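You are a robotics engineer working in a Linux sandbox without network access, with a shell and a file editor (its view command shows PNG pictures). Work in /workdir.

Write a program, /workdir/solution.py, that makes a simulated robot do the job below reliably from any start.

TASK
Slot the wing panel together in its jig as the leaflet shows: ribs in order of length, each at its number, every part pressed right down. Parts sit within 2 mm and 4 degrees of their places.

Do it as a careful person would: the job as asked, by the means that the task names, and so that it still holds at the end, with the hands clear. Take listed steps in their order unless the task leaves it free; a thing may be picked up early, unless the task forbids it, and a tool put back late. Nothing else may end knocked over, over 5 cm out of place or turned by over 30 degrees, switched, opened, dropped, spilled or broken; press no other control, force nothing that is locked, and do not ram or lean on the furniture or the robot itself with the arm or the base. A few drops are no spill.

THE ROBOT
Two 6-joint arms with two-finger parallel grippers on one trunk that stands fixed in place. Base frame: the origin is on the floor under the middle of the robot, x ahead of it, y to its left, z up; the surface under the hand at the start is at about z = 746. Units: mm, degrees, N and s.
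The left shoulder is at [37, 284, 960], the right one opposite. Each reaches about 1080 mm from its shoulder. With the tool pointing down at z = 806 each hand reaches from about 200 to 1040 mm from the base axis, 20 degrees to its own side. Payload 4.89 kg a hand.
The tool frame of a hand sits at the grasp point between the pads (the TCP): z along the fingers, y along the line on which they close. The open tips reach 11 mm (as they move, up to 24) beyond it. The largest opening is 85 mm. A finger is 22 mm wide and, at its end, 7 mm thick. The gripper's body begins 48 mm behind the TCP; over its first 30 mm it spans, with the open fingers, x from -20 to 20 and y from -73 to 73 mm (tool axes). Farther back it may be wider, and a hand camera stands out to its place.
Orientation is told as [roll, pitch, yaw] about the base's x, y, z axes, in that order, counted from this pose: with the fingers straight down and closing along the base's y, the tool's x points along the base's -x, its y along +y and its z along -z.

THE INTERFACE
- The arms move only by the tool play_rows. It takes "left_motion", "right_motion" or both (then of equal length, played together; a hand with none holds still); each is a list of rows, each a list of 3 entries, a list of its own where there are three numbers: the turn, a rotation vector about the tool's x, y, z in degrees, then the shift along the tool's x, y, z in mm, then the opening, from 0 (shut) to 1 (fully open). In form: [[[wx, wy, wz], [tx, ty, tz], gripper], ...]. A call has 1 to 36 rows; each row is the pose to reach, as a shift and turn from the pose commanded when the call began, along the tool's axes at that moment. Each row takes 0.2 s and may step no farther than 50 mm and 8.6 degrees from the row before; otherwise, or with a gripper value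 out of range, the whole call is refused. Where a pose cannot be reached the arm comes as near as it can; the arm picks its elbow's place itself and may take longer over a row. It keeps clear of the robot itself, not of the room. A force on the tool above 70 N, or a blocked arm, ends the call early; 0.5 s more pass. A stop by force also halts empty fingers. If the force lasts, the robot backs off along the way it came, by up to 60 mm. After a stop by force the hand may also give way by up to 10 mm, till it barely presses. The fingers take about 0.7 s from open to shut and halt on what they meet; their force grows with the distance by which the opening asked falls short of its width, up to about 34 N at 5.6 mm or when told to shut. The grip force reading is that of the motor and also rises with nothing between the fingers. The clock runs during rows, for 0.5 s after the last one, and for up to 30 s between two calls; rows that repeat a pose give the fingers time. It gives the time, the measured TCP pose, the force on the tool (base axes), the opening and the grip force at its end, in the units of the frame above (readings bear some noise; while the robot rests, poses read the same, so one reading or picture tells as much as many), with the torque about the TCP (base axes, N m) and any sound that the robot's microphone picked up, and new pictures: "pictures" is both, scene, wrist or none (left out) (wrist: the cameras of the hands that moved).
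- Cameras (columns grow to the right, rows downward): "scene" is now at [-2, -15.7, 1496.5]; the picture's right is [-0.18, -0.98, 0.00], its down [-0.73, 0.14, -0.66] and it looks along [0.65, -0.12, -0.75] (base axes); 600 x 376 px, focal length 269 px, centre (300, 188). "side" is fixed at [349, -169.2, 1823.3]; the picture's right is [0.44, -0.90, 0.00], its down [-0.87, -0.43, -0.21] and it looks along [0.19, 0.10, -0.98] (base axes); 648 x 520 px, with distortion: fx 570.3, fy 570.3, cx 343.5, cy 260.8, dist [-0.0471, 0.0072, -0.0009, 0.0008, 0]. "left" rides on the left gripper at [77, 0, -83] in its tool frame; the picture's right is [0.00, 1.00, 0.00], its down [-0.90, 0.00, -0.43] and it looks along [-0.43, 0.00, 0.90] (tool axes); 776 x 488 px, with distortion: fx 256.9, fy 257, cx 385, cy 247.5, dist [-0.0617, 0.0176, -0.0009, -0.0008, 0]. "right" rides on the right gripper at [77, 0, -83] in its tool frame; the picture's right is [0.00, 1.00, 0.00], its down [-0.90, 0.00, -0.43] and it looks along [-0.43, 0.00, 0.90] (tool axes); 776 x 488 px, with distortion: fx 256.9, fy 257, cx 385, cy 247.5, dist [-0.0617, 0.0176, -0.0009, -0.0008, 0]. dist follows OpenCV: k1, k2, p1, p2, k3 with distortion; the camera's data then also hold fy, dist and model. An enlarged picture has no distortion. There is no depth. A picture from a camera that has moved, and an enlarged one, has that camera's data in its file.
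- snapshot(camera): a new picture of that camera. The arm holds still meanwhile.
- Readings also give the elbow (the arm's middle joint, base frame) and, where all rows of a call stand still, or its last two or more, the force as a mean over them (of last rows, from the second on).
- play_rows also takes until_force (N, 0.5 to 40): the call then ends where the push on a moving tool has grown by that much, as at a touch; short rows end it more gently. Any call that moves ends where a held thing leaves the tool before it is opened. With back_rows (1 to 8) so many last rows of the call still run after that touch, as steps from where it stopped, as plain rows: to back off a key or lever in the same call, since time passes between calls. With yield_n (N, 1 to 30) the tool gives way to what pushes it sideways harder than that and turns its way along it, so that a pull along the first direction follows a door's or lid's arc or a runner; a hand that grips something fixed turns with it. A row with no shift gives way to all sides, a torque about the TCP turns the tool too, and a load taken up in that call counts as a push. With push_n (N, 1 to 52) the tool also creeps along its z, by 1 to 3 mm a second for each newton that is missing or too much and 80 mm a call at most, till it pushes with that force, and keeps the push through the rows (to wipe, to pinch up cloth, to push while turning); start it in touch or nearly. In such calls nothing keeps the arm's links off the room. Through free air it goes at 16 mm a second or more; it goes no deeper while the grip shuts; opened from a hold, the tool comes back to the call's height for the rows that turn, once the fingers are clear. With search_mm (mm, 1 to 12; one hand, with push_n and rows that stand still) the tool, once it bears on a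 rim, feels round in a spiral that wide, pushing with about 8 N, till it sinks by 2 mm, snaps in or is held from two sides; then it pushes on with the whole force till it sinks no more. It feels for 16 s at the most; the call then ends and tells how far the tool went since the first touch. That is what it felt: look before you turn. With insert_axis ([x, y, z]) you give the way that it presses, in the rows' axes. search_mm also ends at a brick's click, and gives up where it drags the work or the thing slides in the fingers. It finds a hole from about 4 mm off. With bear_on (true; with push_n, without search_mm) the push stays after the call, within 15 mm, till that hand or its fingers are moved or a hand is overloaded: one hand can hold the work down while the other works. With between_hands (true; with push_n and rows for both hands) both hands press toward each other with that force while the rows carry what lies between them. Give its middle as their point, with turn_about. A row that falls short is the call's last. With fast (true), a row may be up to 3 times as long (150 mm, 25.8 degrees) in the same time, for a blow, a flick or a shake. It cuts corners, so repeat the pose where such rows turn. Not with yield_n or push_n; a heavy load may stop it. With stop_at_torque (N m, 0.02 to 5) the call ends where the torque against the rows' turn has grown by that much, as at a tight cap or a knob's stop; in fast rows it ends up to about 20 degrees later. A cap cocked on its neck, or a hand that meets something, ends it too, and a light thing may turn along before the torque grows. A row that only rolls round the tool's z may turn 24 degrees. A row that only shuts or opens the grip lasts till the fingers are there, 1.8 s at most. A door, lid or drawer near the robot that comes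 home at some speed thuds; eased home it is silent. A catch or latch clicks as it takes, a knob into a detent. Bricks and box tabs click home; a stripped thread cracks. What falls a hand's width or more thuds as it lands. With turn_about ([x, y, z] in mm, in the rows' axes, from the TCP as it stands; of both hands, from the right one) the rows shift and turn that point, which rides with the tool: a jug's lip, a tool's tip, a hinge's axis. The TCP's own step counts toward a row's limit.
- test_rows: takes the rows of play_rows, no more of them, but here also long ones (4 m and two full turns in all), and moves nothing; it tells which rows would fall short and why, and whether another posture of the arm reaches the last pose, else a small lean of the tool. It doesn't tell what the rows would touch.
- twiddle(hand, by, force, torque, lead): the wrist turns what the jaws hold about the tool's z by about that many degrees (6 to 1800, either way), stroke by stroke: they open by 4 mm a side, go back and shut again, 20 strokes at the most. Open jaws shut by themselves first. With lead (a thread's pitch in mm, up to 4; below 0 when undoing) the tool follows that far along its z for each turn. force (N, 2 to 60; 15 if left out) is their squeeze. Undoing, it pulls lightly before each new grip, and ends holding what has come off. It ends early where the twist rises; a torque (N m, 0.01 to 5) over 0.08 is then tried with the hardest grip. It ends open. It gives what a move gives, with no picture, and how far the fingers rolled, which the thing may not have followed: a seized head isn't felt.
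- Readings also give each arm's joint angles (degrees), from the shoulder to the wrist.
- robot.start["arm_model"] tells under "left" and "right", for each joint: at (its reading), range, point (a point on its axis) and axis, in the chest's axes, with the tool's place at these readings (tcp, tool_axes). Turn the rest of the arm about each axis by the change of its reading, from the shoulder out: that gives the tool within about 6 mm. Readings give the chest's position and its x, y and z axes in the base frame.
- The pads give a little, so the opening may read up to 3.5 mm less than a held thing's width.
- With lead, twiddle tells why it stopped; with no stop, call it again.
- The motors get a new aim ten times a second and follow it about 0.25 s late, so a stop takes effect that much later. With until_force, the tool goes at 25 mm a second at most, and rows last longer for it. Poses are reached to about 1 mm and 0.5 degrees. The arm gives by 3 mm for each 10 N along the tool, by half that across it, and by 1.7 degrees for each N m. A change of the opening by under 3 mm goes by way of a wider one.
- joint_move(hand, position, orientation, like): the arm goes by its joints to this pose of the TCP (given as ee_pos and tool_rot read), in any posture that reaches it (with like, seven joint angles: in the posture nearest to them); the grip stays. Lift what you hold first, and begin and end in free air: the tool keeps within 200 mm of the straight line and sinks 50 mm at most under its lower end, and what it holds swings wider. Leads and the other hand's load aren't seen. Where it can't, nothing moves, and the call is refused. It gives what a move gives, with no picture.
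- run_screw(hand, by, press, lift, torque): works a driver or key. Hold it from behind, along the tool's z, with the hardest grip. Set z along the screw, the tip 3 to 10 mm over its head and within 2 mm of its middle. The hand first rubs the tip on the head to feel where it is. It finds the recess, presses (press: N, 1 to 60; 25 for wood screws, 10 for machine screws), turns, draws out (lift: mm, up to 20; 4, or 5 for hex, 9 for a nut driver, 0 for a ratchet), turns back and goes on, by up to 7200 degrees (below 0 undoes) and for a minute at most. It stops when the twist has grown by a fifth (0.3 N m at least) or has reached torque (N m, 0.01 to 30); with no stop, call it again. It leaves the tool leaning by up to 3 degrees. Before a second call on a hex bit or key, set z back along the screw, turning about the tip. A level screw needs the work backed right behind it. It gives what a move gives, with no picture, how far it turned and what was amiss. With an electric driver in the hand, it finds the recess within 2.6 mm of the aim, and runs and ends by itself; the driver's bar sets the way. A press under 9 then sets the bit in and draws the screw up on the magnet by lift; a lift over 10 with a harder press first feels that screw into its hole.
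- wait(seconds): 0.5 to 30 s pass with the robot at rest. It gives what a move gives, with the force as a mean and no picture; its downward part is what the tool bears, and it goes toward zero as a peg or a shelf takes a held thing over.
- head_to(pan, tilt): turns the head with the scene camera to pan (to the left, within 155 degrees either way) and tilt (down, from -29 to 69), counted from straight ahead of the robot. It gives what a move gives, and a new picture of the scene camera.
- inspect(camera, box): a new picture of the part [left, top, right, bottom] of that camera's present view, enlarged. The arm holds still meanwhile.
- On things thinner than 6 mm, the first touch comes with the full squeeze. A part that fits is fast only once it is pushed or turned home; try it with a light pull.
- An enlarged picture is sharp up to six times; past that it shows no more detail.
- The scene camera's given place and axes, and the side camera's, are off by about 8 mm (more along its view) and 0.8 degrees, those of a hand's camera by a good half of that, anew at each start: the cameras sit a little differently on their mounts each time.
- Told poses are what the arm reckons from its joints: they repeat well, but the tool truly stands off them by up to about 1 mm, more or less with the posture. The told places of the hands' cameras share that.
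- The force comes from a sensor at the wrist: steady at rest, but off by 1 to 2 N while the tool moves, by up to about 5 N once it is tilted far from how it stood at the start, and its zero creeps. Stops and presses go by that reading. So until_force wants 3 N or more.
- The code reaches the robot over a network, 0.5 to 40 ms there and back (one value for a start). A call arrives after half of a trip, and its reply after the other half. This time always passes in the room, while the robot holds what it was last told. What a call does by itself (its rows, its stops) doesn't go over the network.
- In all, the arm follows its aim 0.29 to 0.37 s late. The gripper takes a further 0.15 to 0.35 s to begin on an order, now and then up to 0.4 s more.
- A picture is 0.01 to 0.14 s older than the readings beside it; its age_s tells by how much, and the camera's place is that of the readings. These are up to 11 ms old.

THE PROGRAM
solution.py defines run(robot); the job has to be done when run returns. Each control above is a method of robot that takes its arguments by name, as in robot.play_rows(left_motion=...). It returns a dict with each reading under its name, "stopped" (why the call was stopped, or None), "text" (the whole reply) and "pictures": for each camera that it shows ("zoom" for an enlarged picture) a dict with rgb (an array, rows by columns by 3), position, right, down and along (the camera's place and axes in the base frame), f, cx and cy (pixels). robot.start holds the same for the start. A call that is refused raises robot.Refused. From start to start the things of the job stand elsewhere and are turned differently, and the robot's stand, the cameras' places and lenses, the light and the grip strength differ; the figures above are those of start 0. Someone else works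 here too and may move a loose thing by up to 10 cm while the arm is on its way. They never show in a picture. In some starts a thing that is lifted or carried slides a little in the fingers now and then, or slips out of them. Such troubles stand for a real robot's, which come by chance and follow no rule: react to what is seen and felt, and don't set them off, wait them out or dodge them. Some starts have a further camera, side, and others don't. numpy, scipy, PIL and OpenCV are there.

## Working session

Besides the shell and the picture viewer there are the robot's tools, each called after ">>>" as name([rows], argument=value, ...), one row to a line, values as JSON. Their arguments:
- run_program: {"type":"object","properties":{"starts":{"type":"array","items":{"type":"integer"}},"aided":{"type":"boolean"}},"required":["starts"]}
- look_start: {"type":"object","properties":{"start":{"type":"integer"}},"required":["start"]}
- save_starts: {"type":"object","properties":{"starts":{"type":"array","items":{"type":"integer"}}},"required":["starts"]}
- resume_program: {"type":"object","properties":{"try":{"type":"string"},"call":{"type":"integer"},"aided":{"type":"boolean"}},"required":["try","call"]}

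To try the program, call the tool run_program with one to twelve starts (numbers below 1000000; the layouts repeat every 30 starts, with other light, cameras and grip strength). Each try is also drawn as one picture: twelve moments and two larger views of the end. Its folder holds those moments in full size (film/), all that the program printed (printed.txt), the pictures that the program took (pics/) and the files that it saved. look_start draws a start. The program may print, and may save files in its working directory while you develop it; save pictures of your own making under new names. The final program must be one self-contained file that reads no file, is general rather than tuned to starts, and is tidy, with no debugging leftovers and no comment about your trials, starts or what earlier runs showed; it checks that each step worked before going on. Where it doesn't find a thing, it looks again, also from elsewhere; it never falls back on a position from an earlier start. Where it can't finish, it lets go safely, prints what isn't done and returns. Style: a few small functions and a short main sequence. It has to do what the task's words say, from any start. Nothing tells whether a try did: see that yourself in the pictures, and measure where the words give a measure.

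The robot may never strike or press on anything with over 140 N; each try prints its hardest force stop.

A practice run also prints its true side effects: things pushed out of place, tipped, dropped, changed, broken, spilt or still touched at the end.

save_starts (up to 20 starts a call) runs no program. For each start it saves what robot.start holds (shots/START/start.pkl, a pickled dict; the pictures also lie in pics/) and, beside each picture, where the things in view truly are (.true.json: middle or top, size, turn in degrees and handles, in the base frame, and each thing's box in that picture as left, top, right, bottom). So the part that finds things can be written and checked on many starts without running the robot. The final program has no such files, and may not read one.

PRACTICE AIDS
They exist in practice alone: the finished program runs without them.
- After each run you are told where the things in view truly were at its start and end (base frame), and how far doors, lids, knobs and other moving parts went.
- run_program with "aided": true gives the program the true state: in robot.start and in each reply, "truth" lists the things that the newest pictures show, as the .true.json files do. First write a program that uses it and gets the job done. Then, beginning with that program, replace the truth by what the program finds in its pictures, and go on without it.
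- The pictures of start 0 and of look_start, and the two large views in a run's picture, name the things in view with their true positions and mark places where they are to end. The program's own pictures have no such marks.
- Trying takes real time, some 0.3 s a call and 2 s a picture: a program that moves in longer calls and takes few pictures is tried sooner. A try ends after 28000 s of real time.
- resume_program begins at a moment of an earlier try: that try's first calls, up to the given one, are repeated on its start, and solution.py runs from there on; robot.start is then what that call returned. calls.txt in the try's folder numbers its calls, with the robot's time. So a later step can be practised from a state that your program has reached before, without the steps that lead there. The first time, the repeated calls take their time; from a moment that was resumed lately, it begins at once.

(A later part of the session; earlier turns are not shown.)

```bash
cd /workdir; ls; ls src dev; wc -l src/*; cat dev/build.sh
```

```text
dev
pics
runs
shots
solution.py
src
start0
dev:
base1.py
base2.py
base3.py
build.sh
cal0.py
dbg.py
drops.py
ed.py
explore_head.py
good1.py
good2.py
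ik.py
lib.py
mont.py
p1.py
p2.py
prof.py
res.py
resume.py
score.py
show.py
sum.py
t1.py
t10.py
t11.py
t12.py
t13.py
t14.py
t15.py
t16.py
t17.py
t18.py
t19.py
t2.py
t20.py
t21.py
t3.py
t4.py
t5.py
t6.py
t7.py
t8.py
t9.py
x1.py
x2.py

src:
a_geom.py
b_kit.py
c_view.py
d_fit.py
e_hand.py
f_find.py
g_work.py
h_main.py
   76 src/a_geom.py
  155 src/b_kit.py
  117 src/c_view.py
   82 src/d_fit.py
  171 src/e_hand.py
  178 src/f_find.py
  313 src/g_work.py
  105 src/h_main.py
 1197 total
#!/bin/bash
# build.sh [extra files]: concatenates src into solution.py (lib.py is the same, for offline use)
cd /workdir; cat src/[a-y]_*.py > dev/lib.py; cat dev/lib.py "$@" > solution.py
```

```bash
cd /workdir; cat src/a*.py src/b*.py src/c*.py
```

```text
"""Slots the wing panel together in its jig.

Both hand cameras are calibrated on the plan that is printed on the jig, and all work is then
done in the jig's frame: x along the ribs from their noses, y towards rib 1, z up from the
board. Units are mm, degrees and N.
"""
from contextlib import suppress
from itertools import islice

import cv2
import numpy as np
from numpy.linalg import inv, norm
from scipy.ndimage import gaussian_filter1d
from scipy.optimize import least_squares
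from scipy.spatial.transform import Rotation


class Trouble(Exception):
    """A step did not work."""


# ---------------------------------------------------------------- frames

def frame(shift=(0, 0, 0), turn=(0, 0, 0)):
    """The pose with this shift and this rotation vector."""
    pose = np.eye(4)
    pose[:3, :3] = Rotation.from_rotvec(turn, degrees=True).as_matrix()
    pose[:3, 3] = shift
    return pose


def flat(x=0, y=0, z=0, yaw=0):
    return frame((x, y, z), (0, 0, yaw))


def turn_of(pose):
    return Rotation.from_matrix(pose[:3, :3]).as_rotvec(degrees=True)


def yaw_of(pose):
    return np.degrees(np.arctan2(pose[1, 0], pose[0, 0]))


def roll_of(pose):
    return np.degrees(np.arctan2(pose[2, 1], pose[2, 2]))


def rolled(angle):
    return frame(turn=(angle, 0, 0))


def carry(pose, points):
    return np.asarray(points, float) @ pose[:3, :3].T + pose[:3, 3]


def near(pose, other, mm, degrees):
    return norm((pose - other)[:3, 3]) < mm and norm(turn_of(inv(pose) @ other)) < degrees


def raised(pose, z):
    """The pose, lifted to at least this height."""
    return flat(z=max(0, z - pose[2, 3])) @ pose


def unit(vectors):
    return vectors / (norm(vectors, axis=-1, keepdims=True) + 1e-12)


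DOWN = frame(turn=(0, 180, 0))


def tool(x, y, z, yaw=0, pitch=0, roll=0):
    """A hand's pose, with the angles counted from fingers straight down."""
    return flat(x, y, z, yaw) @ frame(turn=(0, pitch, 0)) @ rolled(roll) @ DOWN


# ---------------------------------------------------------------- the kit

STATIONS = 152.0 - 38 * np.arange(9)
SWEEP = np.degrees(np.arctan2(9, 38))
BENCH = 750.0
TABLE = -12.0
TIP = 24.0


class Solid:
    """A prism: an outline in the x-z plane with a depth along y, then mapped by axes."""

    def __init__(self, outline, depth, axes=np.eye(3)):
        self.outline, self.axes = np.array(outline, float), np.array(axes, float)
        self.low = np.insert(self.outline.min(0), 1, -depth / 2)
        self.high = np.insert(self.outline.max(0), 1, depth / 2)
        mask = np.zeros((np.ceil(np.ptp(self.outline, axis=0)[::-1] * 4) + 3).astype(int), np.uint8)
        cv2.fillPoly(mask, [np.round((self.outline - self.low[::2]) * 4 + 1).astype(np.int32)], 1)
        self.mask = cv2.erode(mask, np.ones((3, 3)))

    def hides(self, pose, points, eye):
        """Which points this solid, standing at pose, hides from the eye."""
        start, end = (carry(inv(pose), p) @ inv(self.axes).T for p in (points, eye))
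        ray = end - start + 1e-9
        bounds = (np.array([self.low + .05, self.high - .05])[:, None] - start) / ray
        enter, leave = np.maximum(bounds.min(0).max(1), 0), np.minimum(bounds.max(0).min(1), 1)
        hit = enter < leave
        share = np.linspace(enter[hit], leave[hit], 15)[..., None]
        cells = (((start[hit] + share * ray[hit]) - self.low) * 4 + 1.5).astype(int)
        hit[hit] = self.mask[cells[..., 2], cells[..., 0]].any(0)
        return hit


class Part(Solid):
    """A piece of the kit: x along it, y across, z up. It knows its edges and its place."""

    def __init__(self, name, place, outline, depth, axes=np.eye(3), bevel=0.0, grip=(0, .7), lift=14, yaws=(0,), rolls=(0,), symmetric=False):
        super().__init__(outline, depth, axes)
        self.name, self.place, self.grip, self.lift, self.symmetric = name, place, grip, lift, symmetric
        self.places = [place, place @ flat(yaw=180)][:1 + symmetric]
        self.pose, self.last, self.done = None, None, False
        corners, half = np.insert(self.outline, 1, 0, axis=1), np.array([0, depth / 2, 0])
        self.corners = np.r_[corners - half, corners + half] @ self.axes.T
        self.length, self.width, self.height = np.ptp(self.corners, axis=0)
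        self.long = self.length > 200
        middle = flat(z=self.height / 2)
        self.likenesses = [middle @ flat(yaw=yaw) @ rolled(roll) @ inv(middle) for yaw in yaws for roll in rolls]
        self.spots = grip[0] + np.array([0, -38, 38, -76, 76] if self.long else [0])
        self.ends = (np.array([self.low, self.high]) * abs(self.axes[0]).round()).sum(1)
        self.colour = "black" if name == "top spar" else "wood"
        outward = unit(np.cross([0, 1, 0], np.roll(corners, -1, 0) - corners))
        corners[:, 2] = np.maximum(corners[:, 2], bevel)
        edges = [(c + s * half, run, n, (0, s, 0)) for s in (-1, 1)
                 for c, run, n in zip(corners, np.roll(corners, -1, 0) - corners, outward) if norm(run) > 3]
        edges += [(c - half, 2 * half, n, m) for c, n, m in zip(corners, outward, np.roll(outward, 1, 0))
                  if n @ m < .89]
        rows = []
        for start, run, one, other in edges:
            count = int(max(2, norm(run) / (6 if norm(run) > 20 else 2)))
            rows += [(start + run * (k + .5) / count, run, one, other) for k in range(count)]
        points, runs, *normals = np.array(rows).transpose(1, 0, 2)
        self.points, self.tangents = points @ self.axes.T, unit(runs @ self.axes.T)
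        self.normals = unit(np.array(normals) @ inv(self.axes))
        self.inside, self.outside, self.outward = self.probes()

    def probes(self):
        """Points just inside and just outside the part, and the ways out. The last two are at its ends."""
        lengthwise = np.flatnonzero(abs(self.tangents[:, 0]) > .8)
        chosen = lengthwise[np.linspace(0, len(lengthwise) - 1, 37).astype(int)]
        one, other = self.normals[:, chosen]
        inside = self.points[chosen] - (one + other) * 1.3
        core = inside[inside[:, 2] > 3] * (1, .5, .55)
        ends, out = np.array([[x, 0, 5] for x in self.ends]), np.array([[-3, 0, 0], [3, 0, 0]])
        return np.r_[inside, core, ends - out], np.r_[inside + 5 * one, inside + 5 * other, ends + out], np.r_[one, other]

    def lose(self, last):
        """Notes that it has to be looked for anew, and where it last was."""
        self.pose, self.last = None, last

    def seated(self, pose, margin=0.0):
        """Whether this pose is right down in its place."""
        turned = self.symmetric and pose[:3, 0] @ self.place[:3, 0] < 0
        errors = carry(pose @ flat(yaw=180 * turned) - self.place, self.corners)
        return max(norm(errors[:, :2].mean(0)), abs(errors[:, :2]).max() - 2.3, errors[:, 2].max()) < 1.8 + margin


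def notched_spar(name, height, x):
    notch = [(3.2, height), (2.2, height - 1), (2.2, height / 2)]
    notch += [(-a, b) for a, b in notch[::-1]]
    top = [(y + a, b) for y in STATIONS for a, b in notch]
    outline = [(-165, 0), (165, 0), (165, height), *top, (-165, height)]
    return Part(name, flat(x, 0, 0, 90), outline, 4, grip=(0, 2), rolls=(0, 180), symmetric=True)


def edge_strip(name, place, length, top, rolls, skew=0.0):
    side = top[0][0]
    section = [(-side, 1), (1 - side, 0), (side - 1, 0), (side, 1), *top]
    return Part(name, place, section, length, [[skew, 1, 0], [1, 0, 0], [0, 0, 1]], yaws=(0, 180), rolls=rolls)


def rib(number):
    length, height = 180 - 9 * number, 31 - number
    nose, tail = -45.4, length - 45.4
    under = [(x + a, b) for x, depth in ((-22, 9.2), (24, 6.7))
             for a, b in ((-2.2, 0), (-2.2, depth), (2.2, depth), (2.2, 0))]
    outline = [(nose, 0), *under, (tail, 0), (tail, 8.5), (.74 * length - 62, .82 * height),
               (8, .98 * height), (2.2, .985 * height), (2.2, 11), (-2.2, 11), (-2.2, .993 * height),
               (-9.5, height), (-23.5, .96 * height), (-36, .8 * height), (nose, .46 * height)]
    return Part(f"rib {number}", flat(46, STATIONS[number - 1]), outline, 4, bevel=1, grip=(1, 8), lift=23)


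def kit():
    """The parts in the leaflet's order."""
    return [notched_spar("main spar", 18, 24), notched_spar("rear spar", 13, 70),
            edge_strip("leading edge", flat(-5, 0, 0, 90), 330, [(5, 5.2), (3, 9), (-1, 11.5), (-5, 12)], (0, 90, 180, -90)),
            edge_strip("trailing edge", flat(144.2, 0, 0, 90 - SWEEP), 339.1, [(7.8, 8.4), (-7.8, 4)], (0, 180), -9 / 38),
            *(rib(number) for number in range(1, 10)),
            Part("top spar", flat(46, 0, 11, 90), [(-165, 0), (165, 0), (165, 20.3), (-165, 11.8)], 4,
                 bevel=.9, grip=(19, 3), lift=24, yaws=(0, 180))]


def around(part, parts):
    """The other parts that have been found, with their poses."""
    return [(other, other.pose) for other in parts if other is not part and other.pose is not None]


def plane(xs, ys, z):
    return np.stack(np.broadcast_arrays(xs[:, None], ys[None, :], z), -1)


def obstacles(others):
    """Points on the jig's board and fences and on these parts."""
    slabs = [(-39, 215, -185, 185, -2.5), (-20, 205, 166, 176, 8), (-20, 122, -176, -166, 8)]
    jig = [plane(np.arange(x0, x1 + 1, 5), np.arange(y0, y1 + 1, 5), z).reshape(-1, 3) for x0, x1, y0, y1, z in slabs]
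    return np.concatenate(jig + [carry(pose, other.points) for other, pose in others])


def over_board(x, y):
    return (abs(x - 88) < 127) & (abs(y) < 185)


def printed_plan():
    """Points between the plan's double lines: x, y, the direction across, the lines' distance."""
    rows = [(x, y, 0, 1, 4) for k, y in enumerate(STATIONS) for x in np.arange(8, 165 - 9 * k, 6)
            if min(abs(x - 24), abs(x - 70)) > 7]
    rows += [(x, y - along, 1, 0, gap) for x, gap in ((-5, 10), (24, 4), (70, 4))
             for y in STATIONS[1:7] for along in (9, 15, 22, 29)]
    across = unit(np.array([38, -9]))
    rows += [(144.2 + y * 9 / 38, y, *across, 15.6) for y in np.arange(-112, 113, 7)]
    return np.array(rows)


PLAN = printed_plan()


# ---------------------------------------------------------------- pictures and the jig

class View:
    """A picture with its camera's pose."""

    def __init__(self, picture):
        self.told = np.eye(4)
        axes = np.transpose([picture["right"], picture["down"], picture["along"]])
        self.told[:3, :3] = Rotation.from_matrix(axes).as_matrix()
        self.told[:3, 3] = picture["position"]
        self.pose = self.told
        self.focal = np.array([picture["f"], picture.get("fy", picture["f"])])
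        self.centre = np.array([picture["cx"], picture["cy"]]) - .5
        self.dist = picture.get("dist", np.zeros(5))
        self.image = np.log(picture["rgb"].astype(np.float32) + 12)
        self.blinds = []

    @property
    def eye(self):
        return self.pose[:3, 3]

    def pixels(self, points):
        local = carry(inv(self.pose), points)
        depth = np.maximum(local[..., 2], 1e-3)
        x, y = local[..., 0] / depth, local[..., 1] / depth
        k1, k2, p1, p2 = self.dist[:4]
        r2 = np.minimum(x * x + y * y, 5)
        radial = 1 + k1 * r2 + k2 * r2 * r2
        bent = np.stack([x * radial + 2 * p1 * x * y + p2 * (r2 + 2 * x * x),
                         y * radial + 2 * p2 * x * y + p1 * (r2 + 2 * y * y)], -1)
        return np.clip(bent * self.focal + self.centre, -9e3, 9e3)

    def read(self, pixels):
        """Log colours at these pixels; NaN outside the picture."""
        grid = pixels.astype(np.float32).reshape(len(pixels), -1, 2)
        values = cv2.remap(self.image, grid, None, cv2.INTER_LINEAR, borderValue=(np.nan,) * 3)
        return values.reshape(*pixels.shape[:-1], 3)

    def colours(self, points):
        return self.read(self.pixels(points))


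def peak(values, index):
    """The offset of a sampled peak from its index."""
    before, at, after = values[index - 1:index + 2]
    return (after - before) / (2 * (2 * at - before - after) + 1e-9)


def spot_board(view, z):
    """The score and rough pose of the white board with its two fences, near the height z."""
    cell, centre = 5.0, np.array([88, 0, 0])
    xs, ys = np.arange(150, 1250, cell), np.arange(-900, 900, cell)
    blue = view.colours(plane(xs, ys, z))[..., 2]
    blue = np.nan_to_num(blue, nan=np.nanmedian(blue))
    span = np.arange(-48, 49) * cell
    best = (0, None)
    for yaw in np.arange(-40, 41, 2):
        x, y, _ = np.moveaxis(carry(flat(yaw=-yaw), plane(span, span, 0)) + centre, -1, 0)
        board = over_board(x, y)
        fence = (abs(abs(y) - 171) < 6) & (x > -20) & (x < np.where(y > 0, 205, 122))
        rim = (abs(x - 88) < 152) & (abs(y) < 207)
        wanted = np.where(board & ~fence, 1 / (board & ~fence).sum(), 0)
        wanted -= np.where(rim & (wanted == 0), 1 / (rim & (wanted == 0)).sum(), 0)
        score = cv2.matchTemplate(blue, wanted.astype(np.float32), cv2.TM_CCORR)
        row, col = np.unravel_index(score.argmax(), score.shape)
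        if score[row, col] > best[0]:
            best = score[row, col], flat(xs[row + 48], ys[col + 48], z, yaw) @ flat(*-centre)
    return best


def plan_rays(view, reach):
    """Finds the printed double lines near where they should be: their numbers and rays."""
    across = np.arange(-reach - 11, reach + 11.1, .25)
    shifts = np.arange(-reach, reach + .1, .25)
    middle, normal = np.insert(PLAN[:, :2], 2, 0, 1), np.insert(PLAN[:, 2:4], 2, 0, 1)
    grid = (middle[:, None, None] + normal[:, None, None] * across[:, None, None]
            + np.cross(normal, [0, 0, 1])[:, None, None] * np.arange(-2, 3)[:, None])
    grey = view.colours(grid).mean((2, 3))
    lines = np.maximum(gaussian_filter1d(grey, 2.4, order=2) * 16, 0)
    paper = gaussian_filter1d(grey, 4)
    numbers, found = [], []
    for i, gap in enumerate(PLAN[:, 4]):
        pair = np.sqrt(np.interp(shifts - gap / 2, across, lines[i]) * np.interp(shifts + gap / 2, across, lines[i]))
        k = pair.argmax()
        around = paper[i, abs(across - shifts[k]) < gap / 2 + 2]
        if 0 < k < len(shifts) - 1 and pair[k] > .015 and around.min() > 4.2 and np.ptp(around) < .35:
            numbers.append(i)
            found.append(middle[i] + normal[i] * (shifts[k] + peak(pair, k) / 4))
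    return np.array(numbers, int), carry(inv(view.pose), np.reshape(found, (-1, 3)))


def plan_misses(camera, numbers, rays):
    rays = rays @ camera[:3, :3].T
    hits = camera[:2, 3] - rays[:, :2] * (camera[2, 3] / rays[:, 2:])
    return ((hits - PLAN[numbers, :2]) * PLAN[numbers, 2:4]).sum(1)


def fit_plan(views, jig, mount):
    """Fits the jig's pose and the camera's error on its mount to the plan in these views."""
    def poses(v):
        return jig @ flat(*v[:4]), frame(v[4:7], v[7:])

    def misses(v):
        board, error = poses(v)
        return np.concatenate([plan_misses(inv(board) @ view.told @ error, *found)
                               for view, found in zip(views, seen)])

    values = np.r_[0, 0, 0, 0, mount[:3, 3], turn_of(mount)]
    for reach in (13, 9, 4, 2, 1.5):
        for view in views:
            view.pose = inv(poses(values)[0]) @ view.told @ poses(values)[1]
        seen = [plan_rays(view, reach) for view in views]
        values = least_squares(lambda v: np.r_[misses(v), v[4:7] * .02, v[7:] * .2, v[:4] * .002], values,
                               loss="cauchy", f_scale=reach / 8).x
    return *poses(values), np.sum(abs(misses(values)) < .4) / len(views) / len(PLAN)
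```

```bash
cd /workdir; cat src/d*.py src/e*.py
```

```text
# ---------------------------------------------------------------- fitting parts to pictures

def seen_edges(part, pose, view, others):
    """Which of the part's edge points this view should show."""
    points = carry(pose, part.points)
    towards = unit(view.eye - points) @ pose[:3, :3]
    facing = np.maximum(*((towards * normals).sum(1) for normals in part.normals)) > .03
    pixels = view.pixels(points)
    shown = facing & (pixels > 3).all(1) & (pixels < np.array(view.image.shape[1::-1]) - 4).all(1)
    for solid, where in [(part, pose), *view.blinds, *others]:
        if shown.any():
            shown[shown] = ~solid.hides(where, points[shown], view.eye)
    return shown


def edge_profiles(part, pose, view, shown, offsets, blur):
    """Edge strength across each shown point, and how a step of the part moves the point."""
    points = part.points[shown]
    pixels = view.pixels(carry(pose, points))
    along = unit(view.pixels(carry(pose, points + part.tangents[shown] * .1)) - pixels)
    across = along[:, ::-1] * [1, -1]
    scale = view.focal[0] / np.maximum(carry(inv(view.pose) @ pose, points)[:, 2:], 20)
    grid = pixels[:, None, None] + scale[:, None, None] * (
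        across[:, None, None] * offsets[:, None, None] + along[:, None, None] * np.linspace(-.8, .8, 5)[:, None])
    sigma = max(blur, .7 / np.median(scale)) / (offsets[1] - offsets[0])
    slope = gaussian_filter1d(view.read(grid).mean(2), sigma, axis=1, order=1) * sigma * 2.5
    step = np.nan_to_num(norm(slope, axis=2))
    moves = [((view.pixels(carry(pose @ frame(d[:3], d[3:]), points)) - pixels) * across).sum(1) / scale[:, 0] * 100
             for d in np.eye(6) / 100]
    return step / (step + .25), np.transpose(moves)


def fit_part(part, pose, views, play, others=(), fine=.12):
    """Moves the part, within play (shift and turn in its own axes), onto the views' edges.

    Returns the pose and the share of its long edges and of its short edges that were found.
    """
    play, moved = np.array(play, float), np.zeros(6)
    lever = np.array([1, 1, 1, .3, part.length / 115, part.length / 115])
    reach = (play * lever).max()
    while True:
        blur = max(reach / 14, fine)
        offsets = np.linspace(-2.5 * reach - 3, 2.5 * reach + 3, 161)
        masks = [seen_edges(part, pose, view, others) for view in views]
        if sum(mask.sum() for mask in masks) < 12:
            return pose, 0.0, 0.0
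        found = [edge_profiles(part, pose, view, mask, offsets, blur) for view, mask in zip(views, masks) if mask.any()]
        strength, moves = (np.concatenate(column) for column in zip(*found))

        def support(steps):
            index = np.clip((steps @ moves.T - offsets[0]) / (offsets[1] - offsets[0]), 0, 159.99)
            whole, rows = index.astype(int), np.arange(len(moves))
            return strength[rows, whole] * (1 - index + whole) + strength[rows, whole + 1] * (index - whole)

        best, span = np.zeros(6), np.minimum(play, reach / lever)
        for a, b in [(1, 5), (2, 4), (0, 2), (0, 4), (1, 3), (1, 2), (1, 5), (0, 1)]:
            if span[a] or span[b]:
                steps = np.tile(best, (441, 1))
                steps[:, [a, b]] += np.mgrid[-10:11, -10:11].reshape(2, -1).T / 10 * span[[a, b]]
                strain = ((steps + moved) / (play + 1e-6)) ** 2
                best = steps[(support(steps).sum(1) - .3 * (strain + strain ** 4).sum(1)).argmax()]
        pose, moved = pose @ frame(best[:3], best[3:]), moved + best
        if reach < .4:
            break
        reach /= 2.6
    at = support(best)
    beside = np.minimum(*(np.array([np.interp(o + side, offsets, row) for o, row in zip(moves @ best, strength)])
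                          for side in (-1.6, 1.6)))
    hit = (at > .2) & (at > 1.5 * beside)
    points, tangents = (np.concatenate([rows[mask] for mask in masks]) for rows in (part.points, part.tangents))
    long = abs(tangents[:, 0]) > .8
    tips = [hit[tip].mean() for tip in ~long & (abs(points[:, 0] - part.ends[:, None]) < 2.5) if tip.sum() > 1]
    short = hit[~long].sum() / max((~long).sum(), 2)
    return pose, hit[long].sum() / max(long.sum(), 8), (short + min(tips, default=short)) / 2


def fit_any_way(part, pose, views, play, others, fallen=False):
    """Fits the part in each of the attitudes in which it looks much the same, and returns the best fit."""
    leans = (0, -20, 20, -40, 40) if fallen and part.width < 5 else (0,)
    fits = [fit_part(part, pose @ turn @ rolled(lean), views, play, others) for turn in part.likenesses for lean in leans]
    fit_any_way.all = [round(float(f[1] + f[2] / 2), 2) for f in fits]  #DBG
    return max(fits, key=lambda fit: fit[1] + fit[2] / 2 + .06 * (fit is fits[0]))
# ---------------------------------------------------------------- the hands

CAMERA = frame((77, 0, -83)) @ np.array([[0, -.9023, -.4311, 0], [1, 0, 0, 0], [0, -.4311, .9023, 0], [0, 0, 0, 1]])
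FINGER = Solid([(-12, -24), (12, -24), (12, 1), (-12, 1)], 9)
KNUCKLE = Solid([(-20, -100), (20, -100), (20, -24), (-20, -24)], 44)
PALM = Solid([(-38, -120), (38, -120), (38, -46), (-38, -46)], 80)
STILL = [np.eye(4)] * 2
CRUISE = 95.0


class Hand:
    """One arm, with its camera, moved and read in the jig's frame."""

    def __init__(self, robot, side, jig):
        self.robot, self.side, self.jig = robot, side, jig
        self.sign = 1 if side == "left" else -1
        self.base = np.add(robot.start["chest position"], robot.start["arm_model"][side]["point"][0])
        self.mount, self.gap, self.white = np.eye(4), 85.0, None
        self.other = self.part = self.hold = None
        self.note(robot.start)

    def note(self, reply):
        roll, pitch, yaw = reply[f"{self.side}_tool_rot"]
        self.told = tool(*reply[f"{self.side}_ee_pos"], yaw, pitch, roll)
        self.opening = reply[f"{self.side}_opening"]

    @property
    def pose(self):
        return inv(self.jig) @ self.told

    @property
    def load(self):
        """The pose of the part in the fingers."""
        return self.pose @ self.hold

    @property
    def ready(self):
        """Whether the part is held upright and at a spot that lets it go into the jig."""
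        return abs(roll_of(DOWN @ self.hold)) < 12 and abs(self.part.spots - inv(self.hold)[0, 3]).min() < 7

    def clear(self, pose):
        """The hand's pose that has the held part at this pose, but raised clear of the bench."""
        return flat(z=max(0, 45 - carry(pose, self.part.corners)[:, 2].min())) @ pose @ inv(self.hold)

    def distance(self, pose):
        """How far the arm has to stretch for this pose."""
        return norm((self.jig @ pose)[:2, 3] - self.base[:2])

    def play(self, poses, **options):
        """Runs through these poses, given in the tool's present frame."""
        rows = [[turn_of(pose).tolist(), pose[:3, 3].tolist(), self.gap / 85] for pose in poses]
        reply = self.robot.play_rows(**{f"{self.side}_motion": rows}, **options)
        self.note(reply)
        self.other.note(reply)
        if self.part and (self.opening < 1.5 or "left the tool" in str(reply["stopped"])):
            print('DROP at', self.load[:3, 3], 'from', self.part.pose[:3, 3], 'opening', self.opening)  #DBG
            lost, self.part = self.part, None
            lost.lose(self.load)
            self.grip(20)
            raise Trouble(f"the {lost.name} slipped out of the fingers")
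        return reply

    def move(self, *targets, gap=None, stride=40, roughly=False, **options):
        """Goes straight from pose to pose; unless that may be rough or it feels its way, it has to arrive."""
        self.gap = self.gap if gap is None else gap
        path, last = [], self.pose
        for target in targets:
            swing = yaw_of(target @ DOWN) - yaw_of(last @ DOWN)
            lean = turn_of(inv(flat(yaw=swing) @ last) @ target)
            shift = target[:3, 3] - last[:3, 3]
            count = int(max(norm(shift) / stride, (abs(swing) + norm(lean)) / 8)) + 1
            for share in np.arange(1, count + 1) / count:
                path.append(flat(yaw=swing * share) @ last @ frame(turn=lean * share))
                path[-1][:3, 3] = last[:3, 3] + shift * share
            last = target
        path.append(last)
        while path:
            count = len(path) if len(path) <= 30 else 25
            reply = self.play([inv(self.pose) @ pose for pose in path[:count]], **(options if count == len(path) else {}))
            if not (roughly or "until_force" in options or near(self.pose, path[count - 1], 8, 5)):
                raise Trouble(f"the {self.side} arm did not get where it was sent")
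            path = path[count:]
        return reply

    def travel(self, *targets, **options):
        """Rises clear of everything on the bench, then goes from pose to pose."""
        return self.move(raised(self.pose, CRUISE), *targets, **options)

    def settle(self, target):
        """Goes to a pose in free air and takes out what is left of the error."""
        for _ in range(3):
            self.move(target, stride=15)
            if norm((self.pose - target)[:2, 3]) < .4 and near(self.pose, target, 1, .25):
                return

    def nudge(self, shift, rows=1, **options):
        """Shifts the commanded pose, along the jig's axes."""
        shift = np.array(shift, float) @ self.pose[:3, :3]
        return self.play([frame(shift * (k + 1) / rows) for k in range(rows)], **options)

    def grip(self, gap):
        self.gap = gap
        self.play(STILL)

    def release(self):
        """Opens a little and draws straight back."""
        self.part = None
        self.grip(self.opening + 7)
        self.play([frame((0, 0, -step)) for step in (8, 22, 40)])

    def fingers(self):
        """Solids that stand for the gripper, with their poses."""
        reach = TIP - 13 * (self.opening / 85) ** 2.5
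        sides = [(solid, self.pose @ frame((0, side * (self.opening / 2 + out), z)))
                 for solid, out, z in ((FINGER, 4, reach), (FINGER, 4, reach - 14), (KNUCKLE, 19, reach - 10))
                 for side in (-1, 1)]
        return [*sides, (PALM, self.pose)]

    def adopt(self, picture):
        view = View(picture)
        view.pose = inv(self.jig) @ view.told @ self.mount
        view.blinds, view.white = self.fingers() + self.other.fingers(), self.white
        return view

    def look(self, *targets, **options):
        """Moves and takes a picture."""
        reply = self.move(*targets, targets[-1], pictures="wrist", **options)
        return self.adopt(reply["pictures"][self.side])

    def zoom(self, points):
        """An enlarged picture that holds these points."""
        local = carry(inv(self.pose @ CAMERA @ self.mount), points)
        slopes = local[:, :2] / np.maximum(local[:, 2:], 10)
        r2 = np.minimum((slopes ** 2).sum(1, keepdims=True), 3)
        pixels = slopes * (1 - .06 * r2 + .018 * r2 ** 2) * self.focal + self.centre
        half = np.clip(np.ptp(pixels, axis=0) / 2 + 18, (66, 42), (380, 240))
        middle = np.clip((pixels.min(0) + pixels.max(0)) / 2, half, self.size - half - 1)
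        return self.enlarge(np.r_[middle - half, middle + half].astype(int).tolist())

    def enlarge(self, box):
        return self.adopt(self.robot.inspect(camera=self.side, box=box)["pictures"]["zoom"])

    def calibrate(self):
        """Finds the jig and the camera's true place by looking at the plan from several sides."""
        self.make_room(flat())
        first = self.look(tool(90, 50 * self.sign, 190), roughly=True)
        self.focal, self.centre, self.size = first.focal, first.centre, np.array(first.image.shape[1::-1])
        first.pose = first.told
        score, jig = spot_board(first, self.jig[2, 3])
        if score < .45:
            raise Trouble("the jig is not under the hand")
        self.jig = jig
        turns = [(0, -20, 0), (100, 0, 18), (0, 15, 0), (-100, 0, -18)]
        views = [self.look(tool(45, 50 * self.sign, 110, *turn), roughly=True) for turn in turns]
        jig, mount, share = fit_plan([first, *views], *fit_plan([first], jig, self.mount)[:2])
        print(self.side, 'cal', jig[:3, 3], round(yaw_of(jig), 2), mount[:3, 3], turn_of(mount), round(share, 2))  #DBG
        if share < .45:
            raise Trouble("the plan on the jig was not recognised")
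        self.jig, self.mount = jig, mount
        self.white = np.nanmedian(first.colours(plane(np.arange(0, 200, 5), np.arange(-150, 150, 5), 0)), (0, 1))

    def rest(self):
        """Rises and goes aside."""
        aside = inv(self.jig) @ tool(450, 520 * self.sign, self.jig[2, 3] + 240)
        if not near(self.pose, aside, 20, 8):
            self.travel(aside, roughly=True)

    def make_room(self, pose):
        """Sends the other hand aside unless it is well to its own side of this pose."""
        if (pose - self.other.pose)[1, 3] * self.sign < 230:
            self.other.rest()
```

```bash
cd /workdir; cat src/f*.py src/h*.py
```

```text
# ---------------------------------------------------------------- finding the parts

CORNER = np.array([-260, -620, TABLE - 3])
CELL = np.array([1.25, 1.25, 2.5])
CELLS = np.array([544, 992, 28])
RANDOM = np.random.default_rng(0)


def likeness(picture, colour):
    """How much each pixel (log colour, white at 0) is of this colour, from 0 to 1."""
    red, green, blue = np.moveaxis(picture, 2, 0)
    if colour == "wood":
        yellow = green - blue - abs(red - green) / 2 + np.clip(green + .6, 0, .3) / 6
        return np.clip(np.minimum(yellow - .09, .8 - yellow) / .1, 0, 1)
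    tint = np.maximum(red - green, 2 * (green - red)) + np.maximum(green - blue, 0) - np.maximum(-green - 1.2, 0) / 4
    return np.clip(np.minimum((-green - .4) / .3, (.33 - tint) / .1), 0, 1)


def footprint(points, margin):
    """A mask, over the bench's cells, of the outline of these points."""
    mask = np.zeros(CELLS[:2], np.uint8)
    cv2.fillConvexPoly(mask, cv2.convexHull(((points - CORNER) / CELL)[:, 1::-1].round().astype(np.int32)), 1)
    return cv2.dilate(mask, np.ones((2 * margin + 1,) * 2)) > 0


def hull(views, colour, known):
    """How well the views agree that each cell over the bench has this colour, beyond what known parts explain."""
    xs, ys, zs = (start + step * np.arange(count) for start, step, count in zip(CORNER, CELL, CELLS))
    total, count = np.zeros((2, len(zs), len(xs), len(ys)), np.float32)
    for view in views:
        like = likeness(cv2.GaussianBlur(view.colours(plane(xs, ys, 0)), (3, 3), .6) - view.white, colour)
        for part, pose in known:
            rays = carry(pose, part.corners) - view.eye
            explained = footprint(view.eye - rays * view.eye[2] / rays[:, 2:], 1)
            like[explained] = np.minimum(like[explained], .55)
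        beside = np.where(over_board(xs[:, None], ys), np.nan, like)
        row, col, _ = (view.eye - CORNER) / CELL
        for k, scale in list(enumerate(1 - zs / view.eye[2]))[1:]:
            shrink = np.array([[scale, 0, col * (1 - scale)], [0, scale, row * (1 - scale)]])
            layer = cv2.warpAffine(beside if scale > 1 else like, shrink, like.shape[::-1], borderValue=np.nan)
            total[k] += np.nan_to_num(layer)
            count[k] += np.isfinite(layer)
    cells = np.moveaxis(total / (count + .3), 0, 2) ** 2
    for part, pose in known:
        erase(cells, part, pose)
    return cells


def erase(cells, part, pose):
    """Takes the cells of a found part, and those under it, out of the hull."""
    corners = carry(pose, part.corners)
    cells[footprint(corners, 2), :int((corners[:, 2].max() - CORNER[2]) / CELL[2]) + 2] = 0


def poses_of(states):
    """Poses for rows of x, y, z, roll, pitch and yaw."""
    poses = np.tile(np.eye(4), (len(states), 1, 1))
    poses[:, :3, :3] = Rotation.from_euler("xyz", states[:, 3:], degrees=True).as_matrix()
    poses[:, :3, 3] = states[:, :3]
    return poses


def filling(part, cells, poses):
    """How well the part fills the hull, to both its ends and no further, in each of these poses."""
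    def read(points):
        index = ((poses[:, :3, :3] @ points.T + poses[:, :3, 3:] - CORNER[:, None]) / CELL[:, None] + .5).astype(int)
        return cells[tuple(np.clip(index, 0, CELLS[:, None] - 1).transpose(1, 0, 2))]

    inside, outside = read(part.inside), read(part.outside)
    sideways = 1.15 - (poses[:, 2, :3] @ part.outward.T) ** 2
    ends = (inside[:, -2:] - outside[:, -2:]).mean(1)
    return inside[:, :-2].mean(1) - np.average(outside[:, :-2], 1, sideways) + .4 * ends


def seeds(part, cells, fallen):
    """Random states that lay the part along a streak of the hull, standing or fallen any way."""
    count = 60000 if fallen else 20000
    plan = cells.max(2)
    dx, dy = np.gradient(plan)
    heading = np.arctan2(*(cv2.GaussianBlur(a, (0, 0), 6) for a in (2 * dx * dy, dx * dx - dy * dy))) * 90 / np.pi
    rows, cols = RANDOM.choice(np.argwhere(plan >= min(.4, plan.max())), count).T
    states = np.zeros((count, 6))
    states[:, 5] = heading[rows, cols] + RANDOM.choice([-90, 90], count) + RANDOM.normal(0, 1 + 3 * fallen, count)
    if fallen:
        states[:, 3] = RANDOM.choice([0, 90, 180, -90], count) + RANDOM.uniform(-45, 45, count) * RANDOM.integers(0, 2, count)
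        states[:, 4] = RANDOM.normal(0, 1000 / part.length, count) * RANDOM.integers(0, 2, count)
    inside = RANDOM.choice(part.inside, count)
    states[:, :3] = CORNER + CELL * np.c_[rows, cols, (cells[rows, cols] + RANDOM.random((count, CELLS[2])) * .1).argmax(1)]
    states[:, :3] -= (poses_of(states)[:, :3, :3] @ inside[..., None])[..., 0]
    if not fallen:
        states[:, 2] = RANDOM.choice([0, TABLE], count)
    return states


def guesses(part, cells, fallen):
    """The few different poses in which the part fills the hull best."""
    states = seeds(part, cells, fallen)
    lever = 115 / part.length
    scale = np.array([3, .5, fallen * .7, fallen * 4, fallen * lever, lever])
    for spread, keep in ((4, 600), (3, 300), (2, 200), (1.5, 120), (1, 80), (.6, 60)):
        order = np.argsort(-filling(part, cells, poses_of(states)))
        kinds = np.floor((states[order] + (0, 0, 6, 45, 0, 45)) / (14, 7, 12, 90, 999, 90))
        states = states[order[np.sort(np.unique(kinds, axis=0, return_index=True)[1])[:keep * (1 + 2 * fallen)]]]
        steps = RANDOM.normal(0, spread, (len(states), 24, 6)) * scale * RANDOM.integers(0, 2, (len(states), 24, 6))
        steps[:, 0] = 0
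        steps[..., :3] = steps[..., :3] @ Rotation.from_euler("z", -states[:, 5:], degrees=True).as_matrix()
        states = (states[:, None] + steps).reshape(-1, 6)
    poses = poses_of(states)
    found, scores = [], filling(part, cells, poses)
    while len(found) < 9 and scores.max() > .3:
        found.append(poses[scores.argmax()])
        apart = abs(states - states[scores.argmax()])
        apart[:, 3:] = abs((apart[:, 3:] + 180) % 360 - 180)
        scores[(norm(apart[:, :2], axis=1) < 12) & (apart[:, 2:] < (6, 30, 6, 30)).all(1)] = 0
    return found


def candidates(part, cells, views, others, fallen):
    """Guesses for the part, each fitted to the views' edges, with its merit. Those near its last place count more."""
    lever = 200 / part.length
    plays = [(5, 6, 6, 15, 1.5 * lever, 1.5 * lever), (2, 2, 2, 8, lever, lever)] if fallen else [(5, 2, 0, 0, 0, lever)]
    if part.last is not None:
        cells = cells * np.where(footprint(carry(part.last, part.corners), 100), np.float32(1), .6)[..., None]
    for guess in guesses(part, cells, fallen):
        pose = guess
        for play in plays:
            pose, sides, ends = fit_part(part, pose, views, play, others, fine=.4)
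        fill = filling(part, cells, np.array([guess, pose])).max()
        x, y, z = carry(pose, part.corners).T
        unlikely = part.width < 5 and abs(roll_of(pose)) > 125 or (over_board(x, y) & (z < -8)).any()
        yield fill + sides + ends / 2 - .1 * fallen - .4 * unlikely, part, pose


def lookout(hands, post):
    """Sends the nearer hand to this pose high over the bench and returns it."""
    hand = min(hands, key=lambda hand: hand.distance(post))
    hand.make_room(post)
    hand.travel(post, post, gap=85, roughly=True)
    return hand


def glance(hands, part, pose, others):
    """The part's pose, near this one, in an enlarged picture from a safe height; None if it is not there."""
    x, y, _ = pose[:3, 3]
    view = lookout(hands, tool(np.clip(x, -40, 110), np.clip(y, -450, 450), 320)).zoom(carry(pose, part.points))
    lever = 250 / part.length
    found, sides, ends = fit_any_way(part, pose, [view], (6, 5, 4, 15, lever, lever), others, fallen=True)
    note(part.name + ' glance', [view], found, pose, sides, ends)  #DBG
    return found if sides > .6 and ends > .5 else None


def find_parts(hands, parts, views):
    """Gives each part without a pose the best one that the views show: first those that plainly stand upright."""
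    for shortest, needed in ((200, 1.8), (0, 1.8), (0, 1.65), (0, 1.15)):
        doubtful = needed < 1.5
        lost = [part for part in parts if part.pose is None and part.length > shortest]
        hulls = {colour: hull(views, colour, around(None, parts)) for colour in {part.colour for part in lost}}
        found = [candidate for part in lost for fallen in {False, doubtful}
                 for candidate in candidates(part, hulls[part.colour], views, around(part, parts), fallen)]
        for merit, part, pose in sorted(found, key=lambda candidate: -candidate[0]):
            cells = hulls[part.colour]
            if part.pose is None and merit > needed and filling(part, cells, pose[None])[0] > .15:
                part.pose = glance(hands, part, pose, around(part, parts)) if doubtful else pose
                if part.pose is not None:
                    part.last = part.pose if doubtful else part.last
                    part.merit = merit  #DBG
                    erase(cells, part, part.pose)


def follow(part, views, others):
    """Checks a known part against new views: it may be where it was, a little off, or gone."""
    lever = 200 / part.length
    pose, sides, ends = fit_part(part, part.pose, views, (4, 2, 2, 8, lever, lever), others, fine=.4)
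    note(part.name + ' check', [], pose, part.pose, sides, ends)  #DBG
    shown, moved = sides + ends / 2 > .6, abs(carry(pose - part.pose, part.corners)).max() > 4
    return None if not shown else pose if moved else part.pose


# ---------------------------------------------------------------- the job

ATTEMPTS = 30
SHIFTS = [(0, 0, 0), (-60, 40, -40), (-20, -40, -30)]


def set_up(robot):
    """Finds the jig, turning the head if need be, and returns both hands, calibrated on it."""
    score, jig = spot_board(View(robot.start["pictures"]["scene"]), BENCH)
    for pan in (0, -30, 30):
        if score < .45:
            score, jig = spot_board(View(robot.head_to(pan=pan, tilt=50)["pictures"]["scene"]), BENCH)
    if score < .45:
        raise Trouble("the jig is not to be seen")
    left, right = Hand(robot, "left", jig), Hand(robot, "right", jig)
    left.other, right.other = right, left
    return left, right


def look_around(hands, shift):
    """Pictures of the whole bench."""
    posts = [flat(*shift) @ tool(110 if y % 300 else 20, y, 320) for y in (0, -150, -300, -450, 150, 300, 450)]
    return [lookout(hands, post).enlarge([130, 0, 646, 324]) for post in posts]


def look_closer(hands, part, others):
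    """Checks from nearby a part that seems to be in its place."""
    watcher = min(hands, key=lambda hand: hand.distance(station(part, hand)))
    watcher.other.rest()
    watcher.travel(station(part, watcher), gap=85, roughly=True)
    verify(watcher, part, others)


def to_do(parts):
    """The parts that are neither done nor locked in by a later one."""
    return [part for number, part in enumerate(parts)
            if not part.done and not any(later.done and later.long != part.long for later in parts[number:])]


def survey(hands, parts, shifts):
    """Checks the known parts and finds all others, looking from elsewhere too if one is missing."""
    views = []
    for shift in shifts:
        views += look_around(hands, shift)
        for part in parts:
            pose = None if part.pose is None else follow(part, views, around(part, parts))
            if part.done and pose is not part.pose:
                look_closer(hands, part, around(part, parts))
            if part in to_do(parts) and pose is not part.pose:
                part.pose, part.last = pose, part.pose
        lost = [p for p in parts if p.pose is None]  #DBG
        find_parts(hands, parts, views)
        report(views, lost, hands)  #DBG
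        if all(part.pose is not None for part in parts):
            return


def assemble(hands, parts):
    """Fits the parts in their order, after moving the later ones off the jig."""
    for part in to_do(parts):
        if part.pose is None:
            raise Trouble(f"the {part.name} is not to be seen")
        if part.seated(part.pose, 2):
            look_closer(hands, part, around(part, parts))
        if part.done:
            continue
        for loose, pose in around(part, to_do(parts)):
            x, y, _ = carry(pose, loose.points).T
            if ((abs(x - 85) < 105) & (abs(y) < 170)).any():
                park(take(hands, loose, around(loose, parts)), around(loose, parts))
        fit(take(hands, part, around(part, parts)), around(part, parts))


def let_go(hands, parts):
    """Puts down whatever is still held."""
    for hand in hands:
        if hand.part:
            park(hand, around(hand.part, parts))


def run(robot):
    robot = LOG[0] = Logger(robot)  #DBG
    parts, hands = kit(), ()
    for attempt in range(ATTEMPTS):
        try:
            hands = hands or set_up(robot)
            let_go(hands, parts)
            for hand in reversed(hands):
                if hand.white is None:
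                    hand.calibrate()
            survey(hands, parts, np.roll(SHIFTS, -attempt, 0)[:2])
            if not to_do(parts):
                break
            assemble(hands, parts)
        except (Trouble, robot.Refused) as trouble:
            print(trouble)
            if robot.trouble(parts): break  #DBG
    with suppress(Trouble, robot.Refused):
        let_go(hands, parts)
    for hand in hands:
        with suppress(Trouble, robot.Refused):
            hand.rest()
    missing = [part.name for part in parts if not part.done]
    print("Not in place: " + ", ".join(missing) if missing else "The wing panel is together.")
    dump()  #DBG
```

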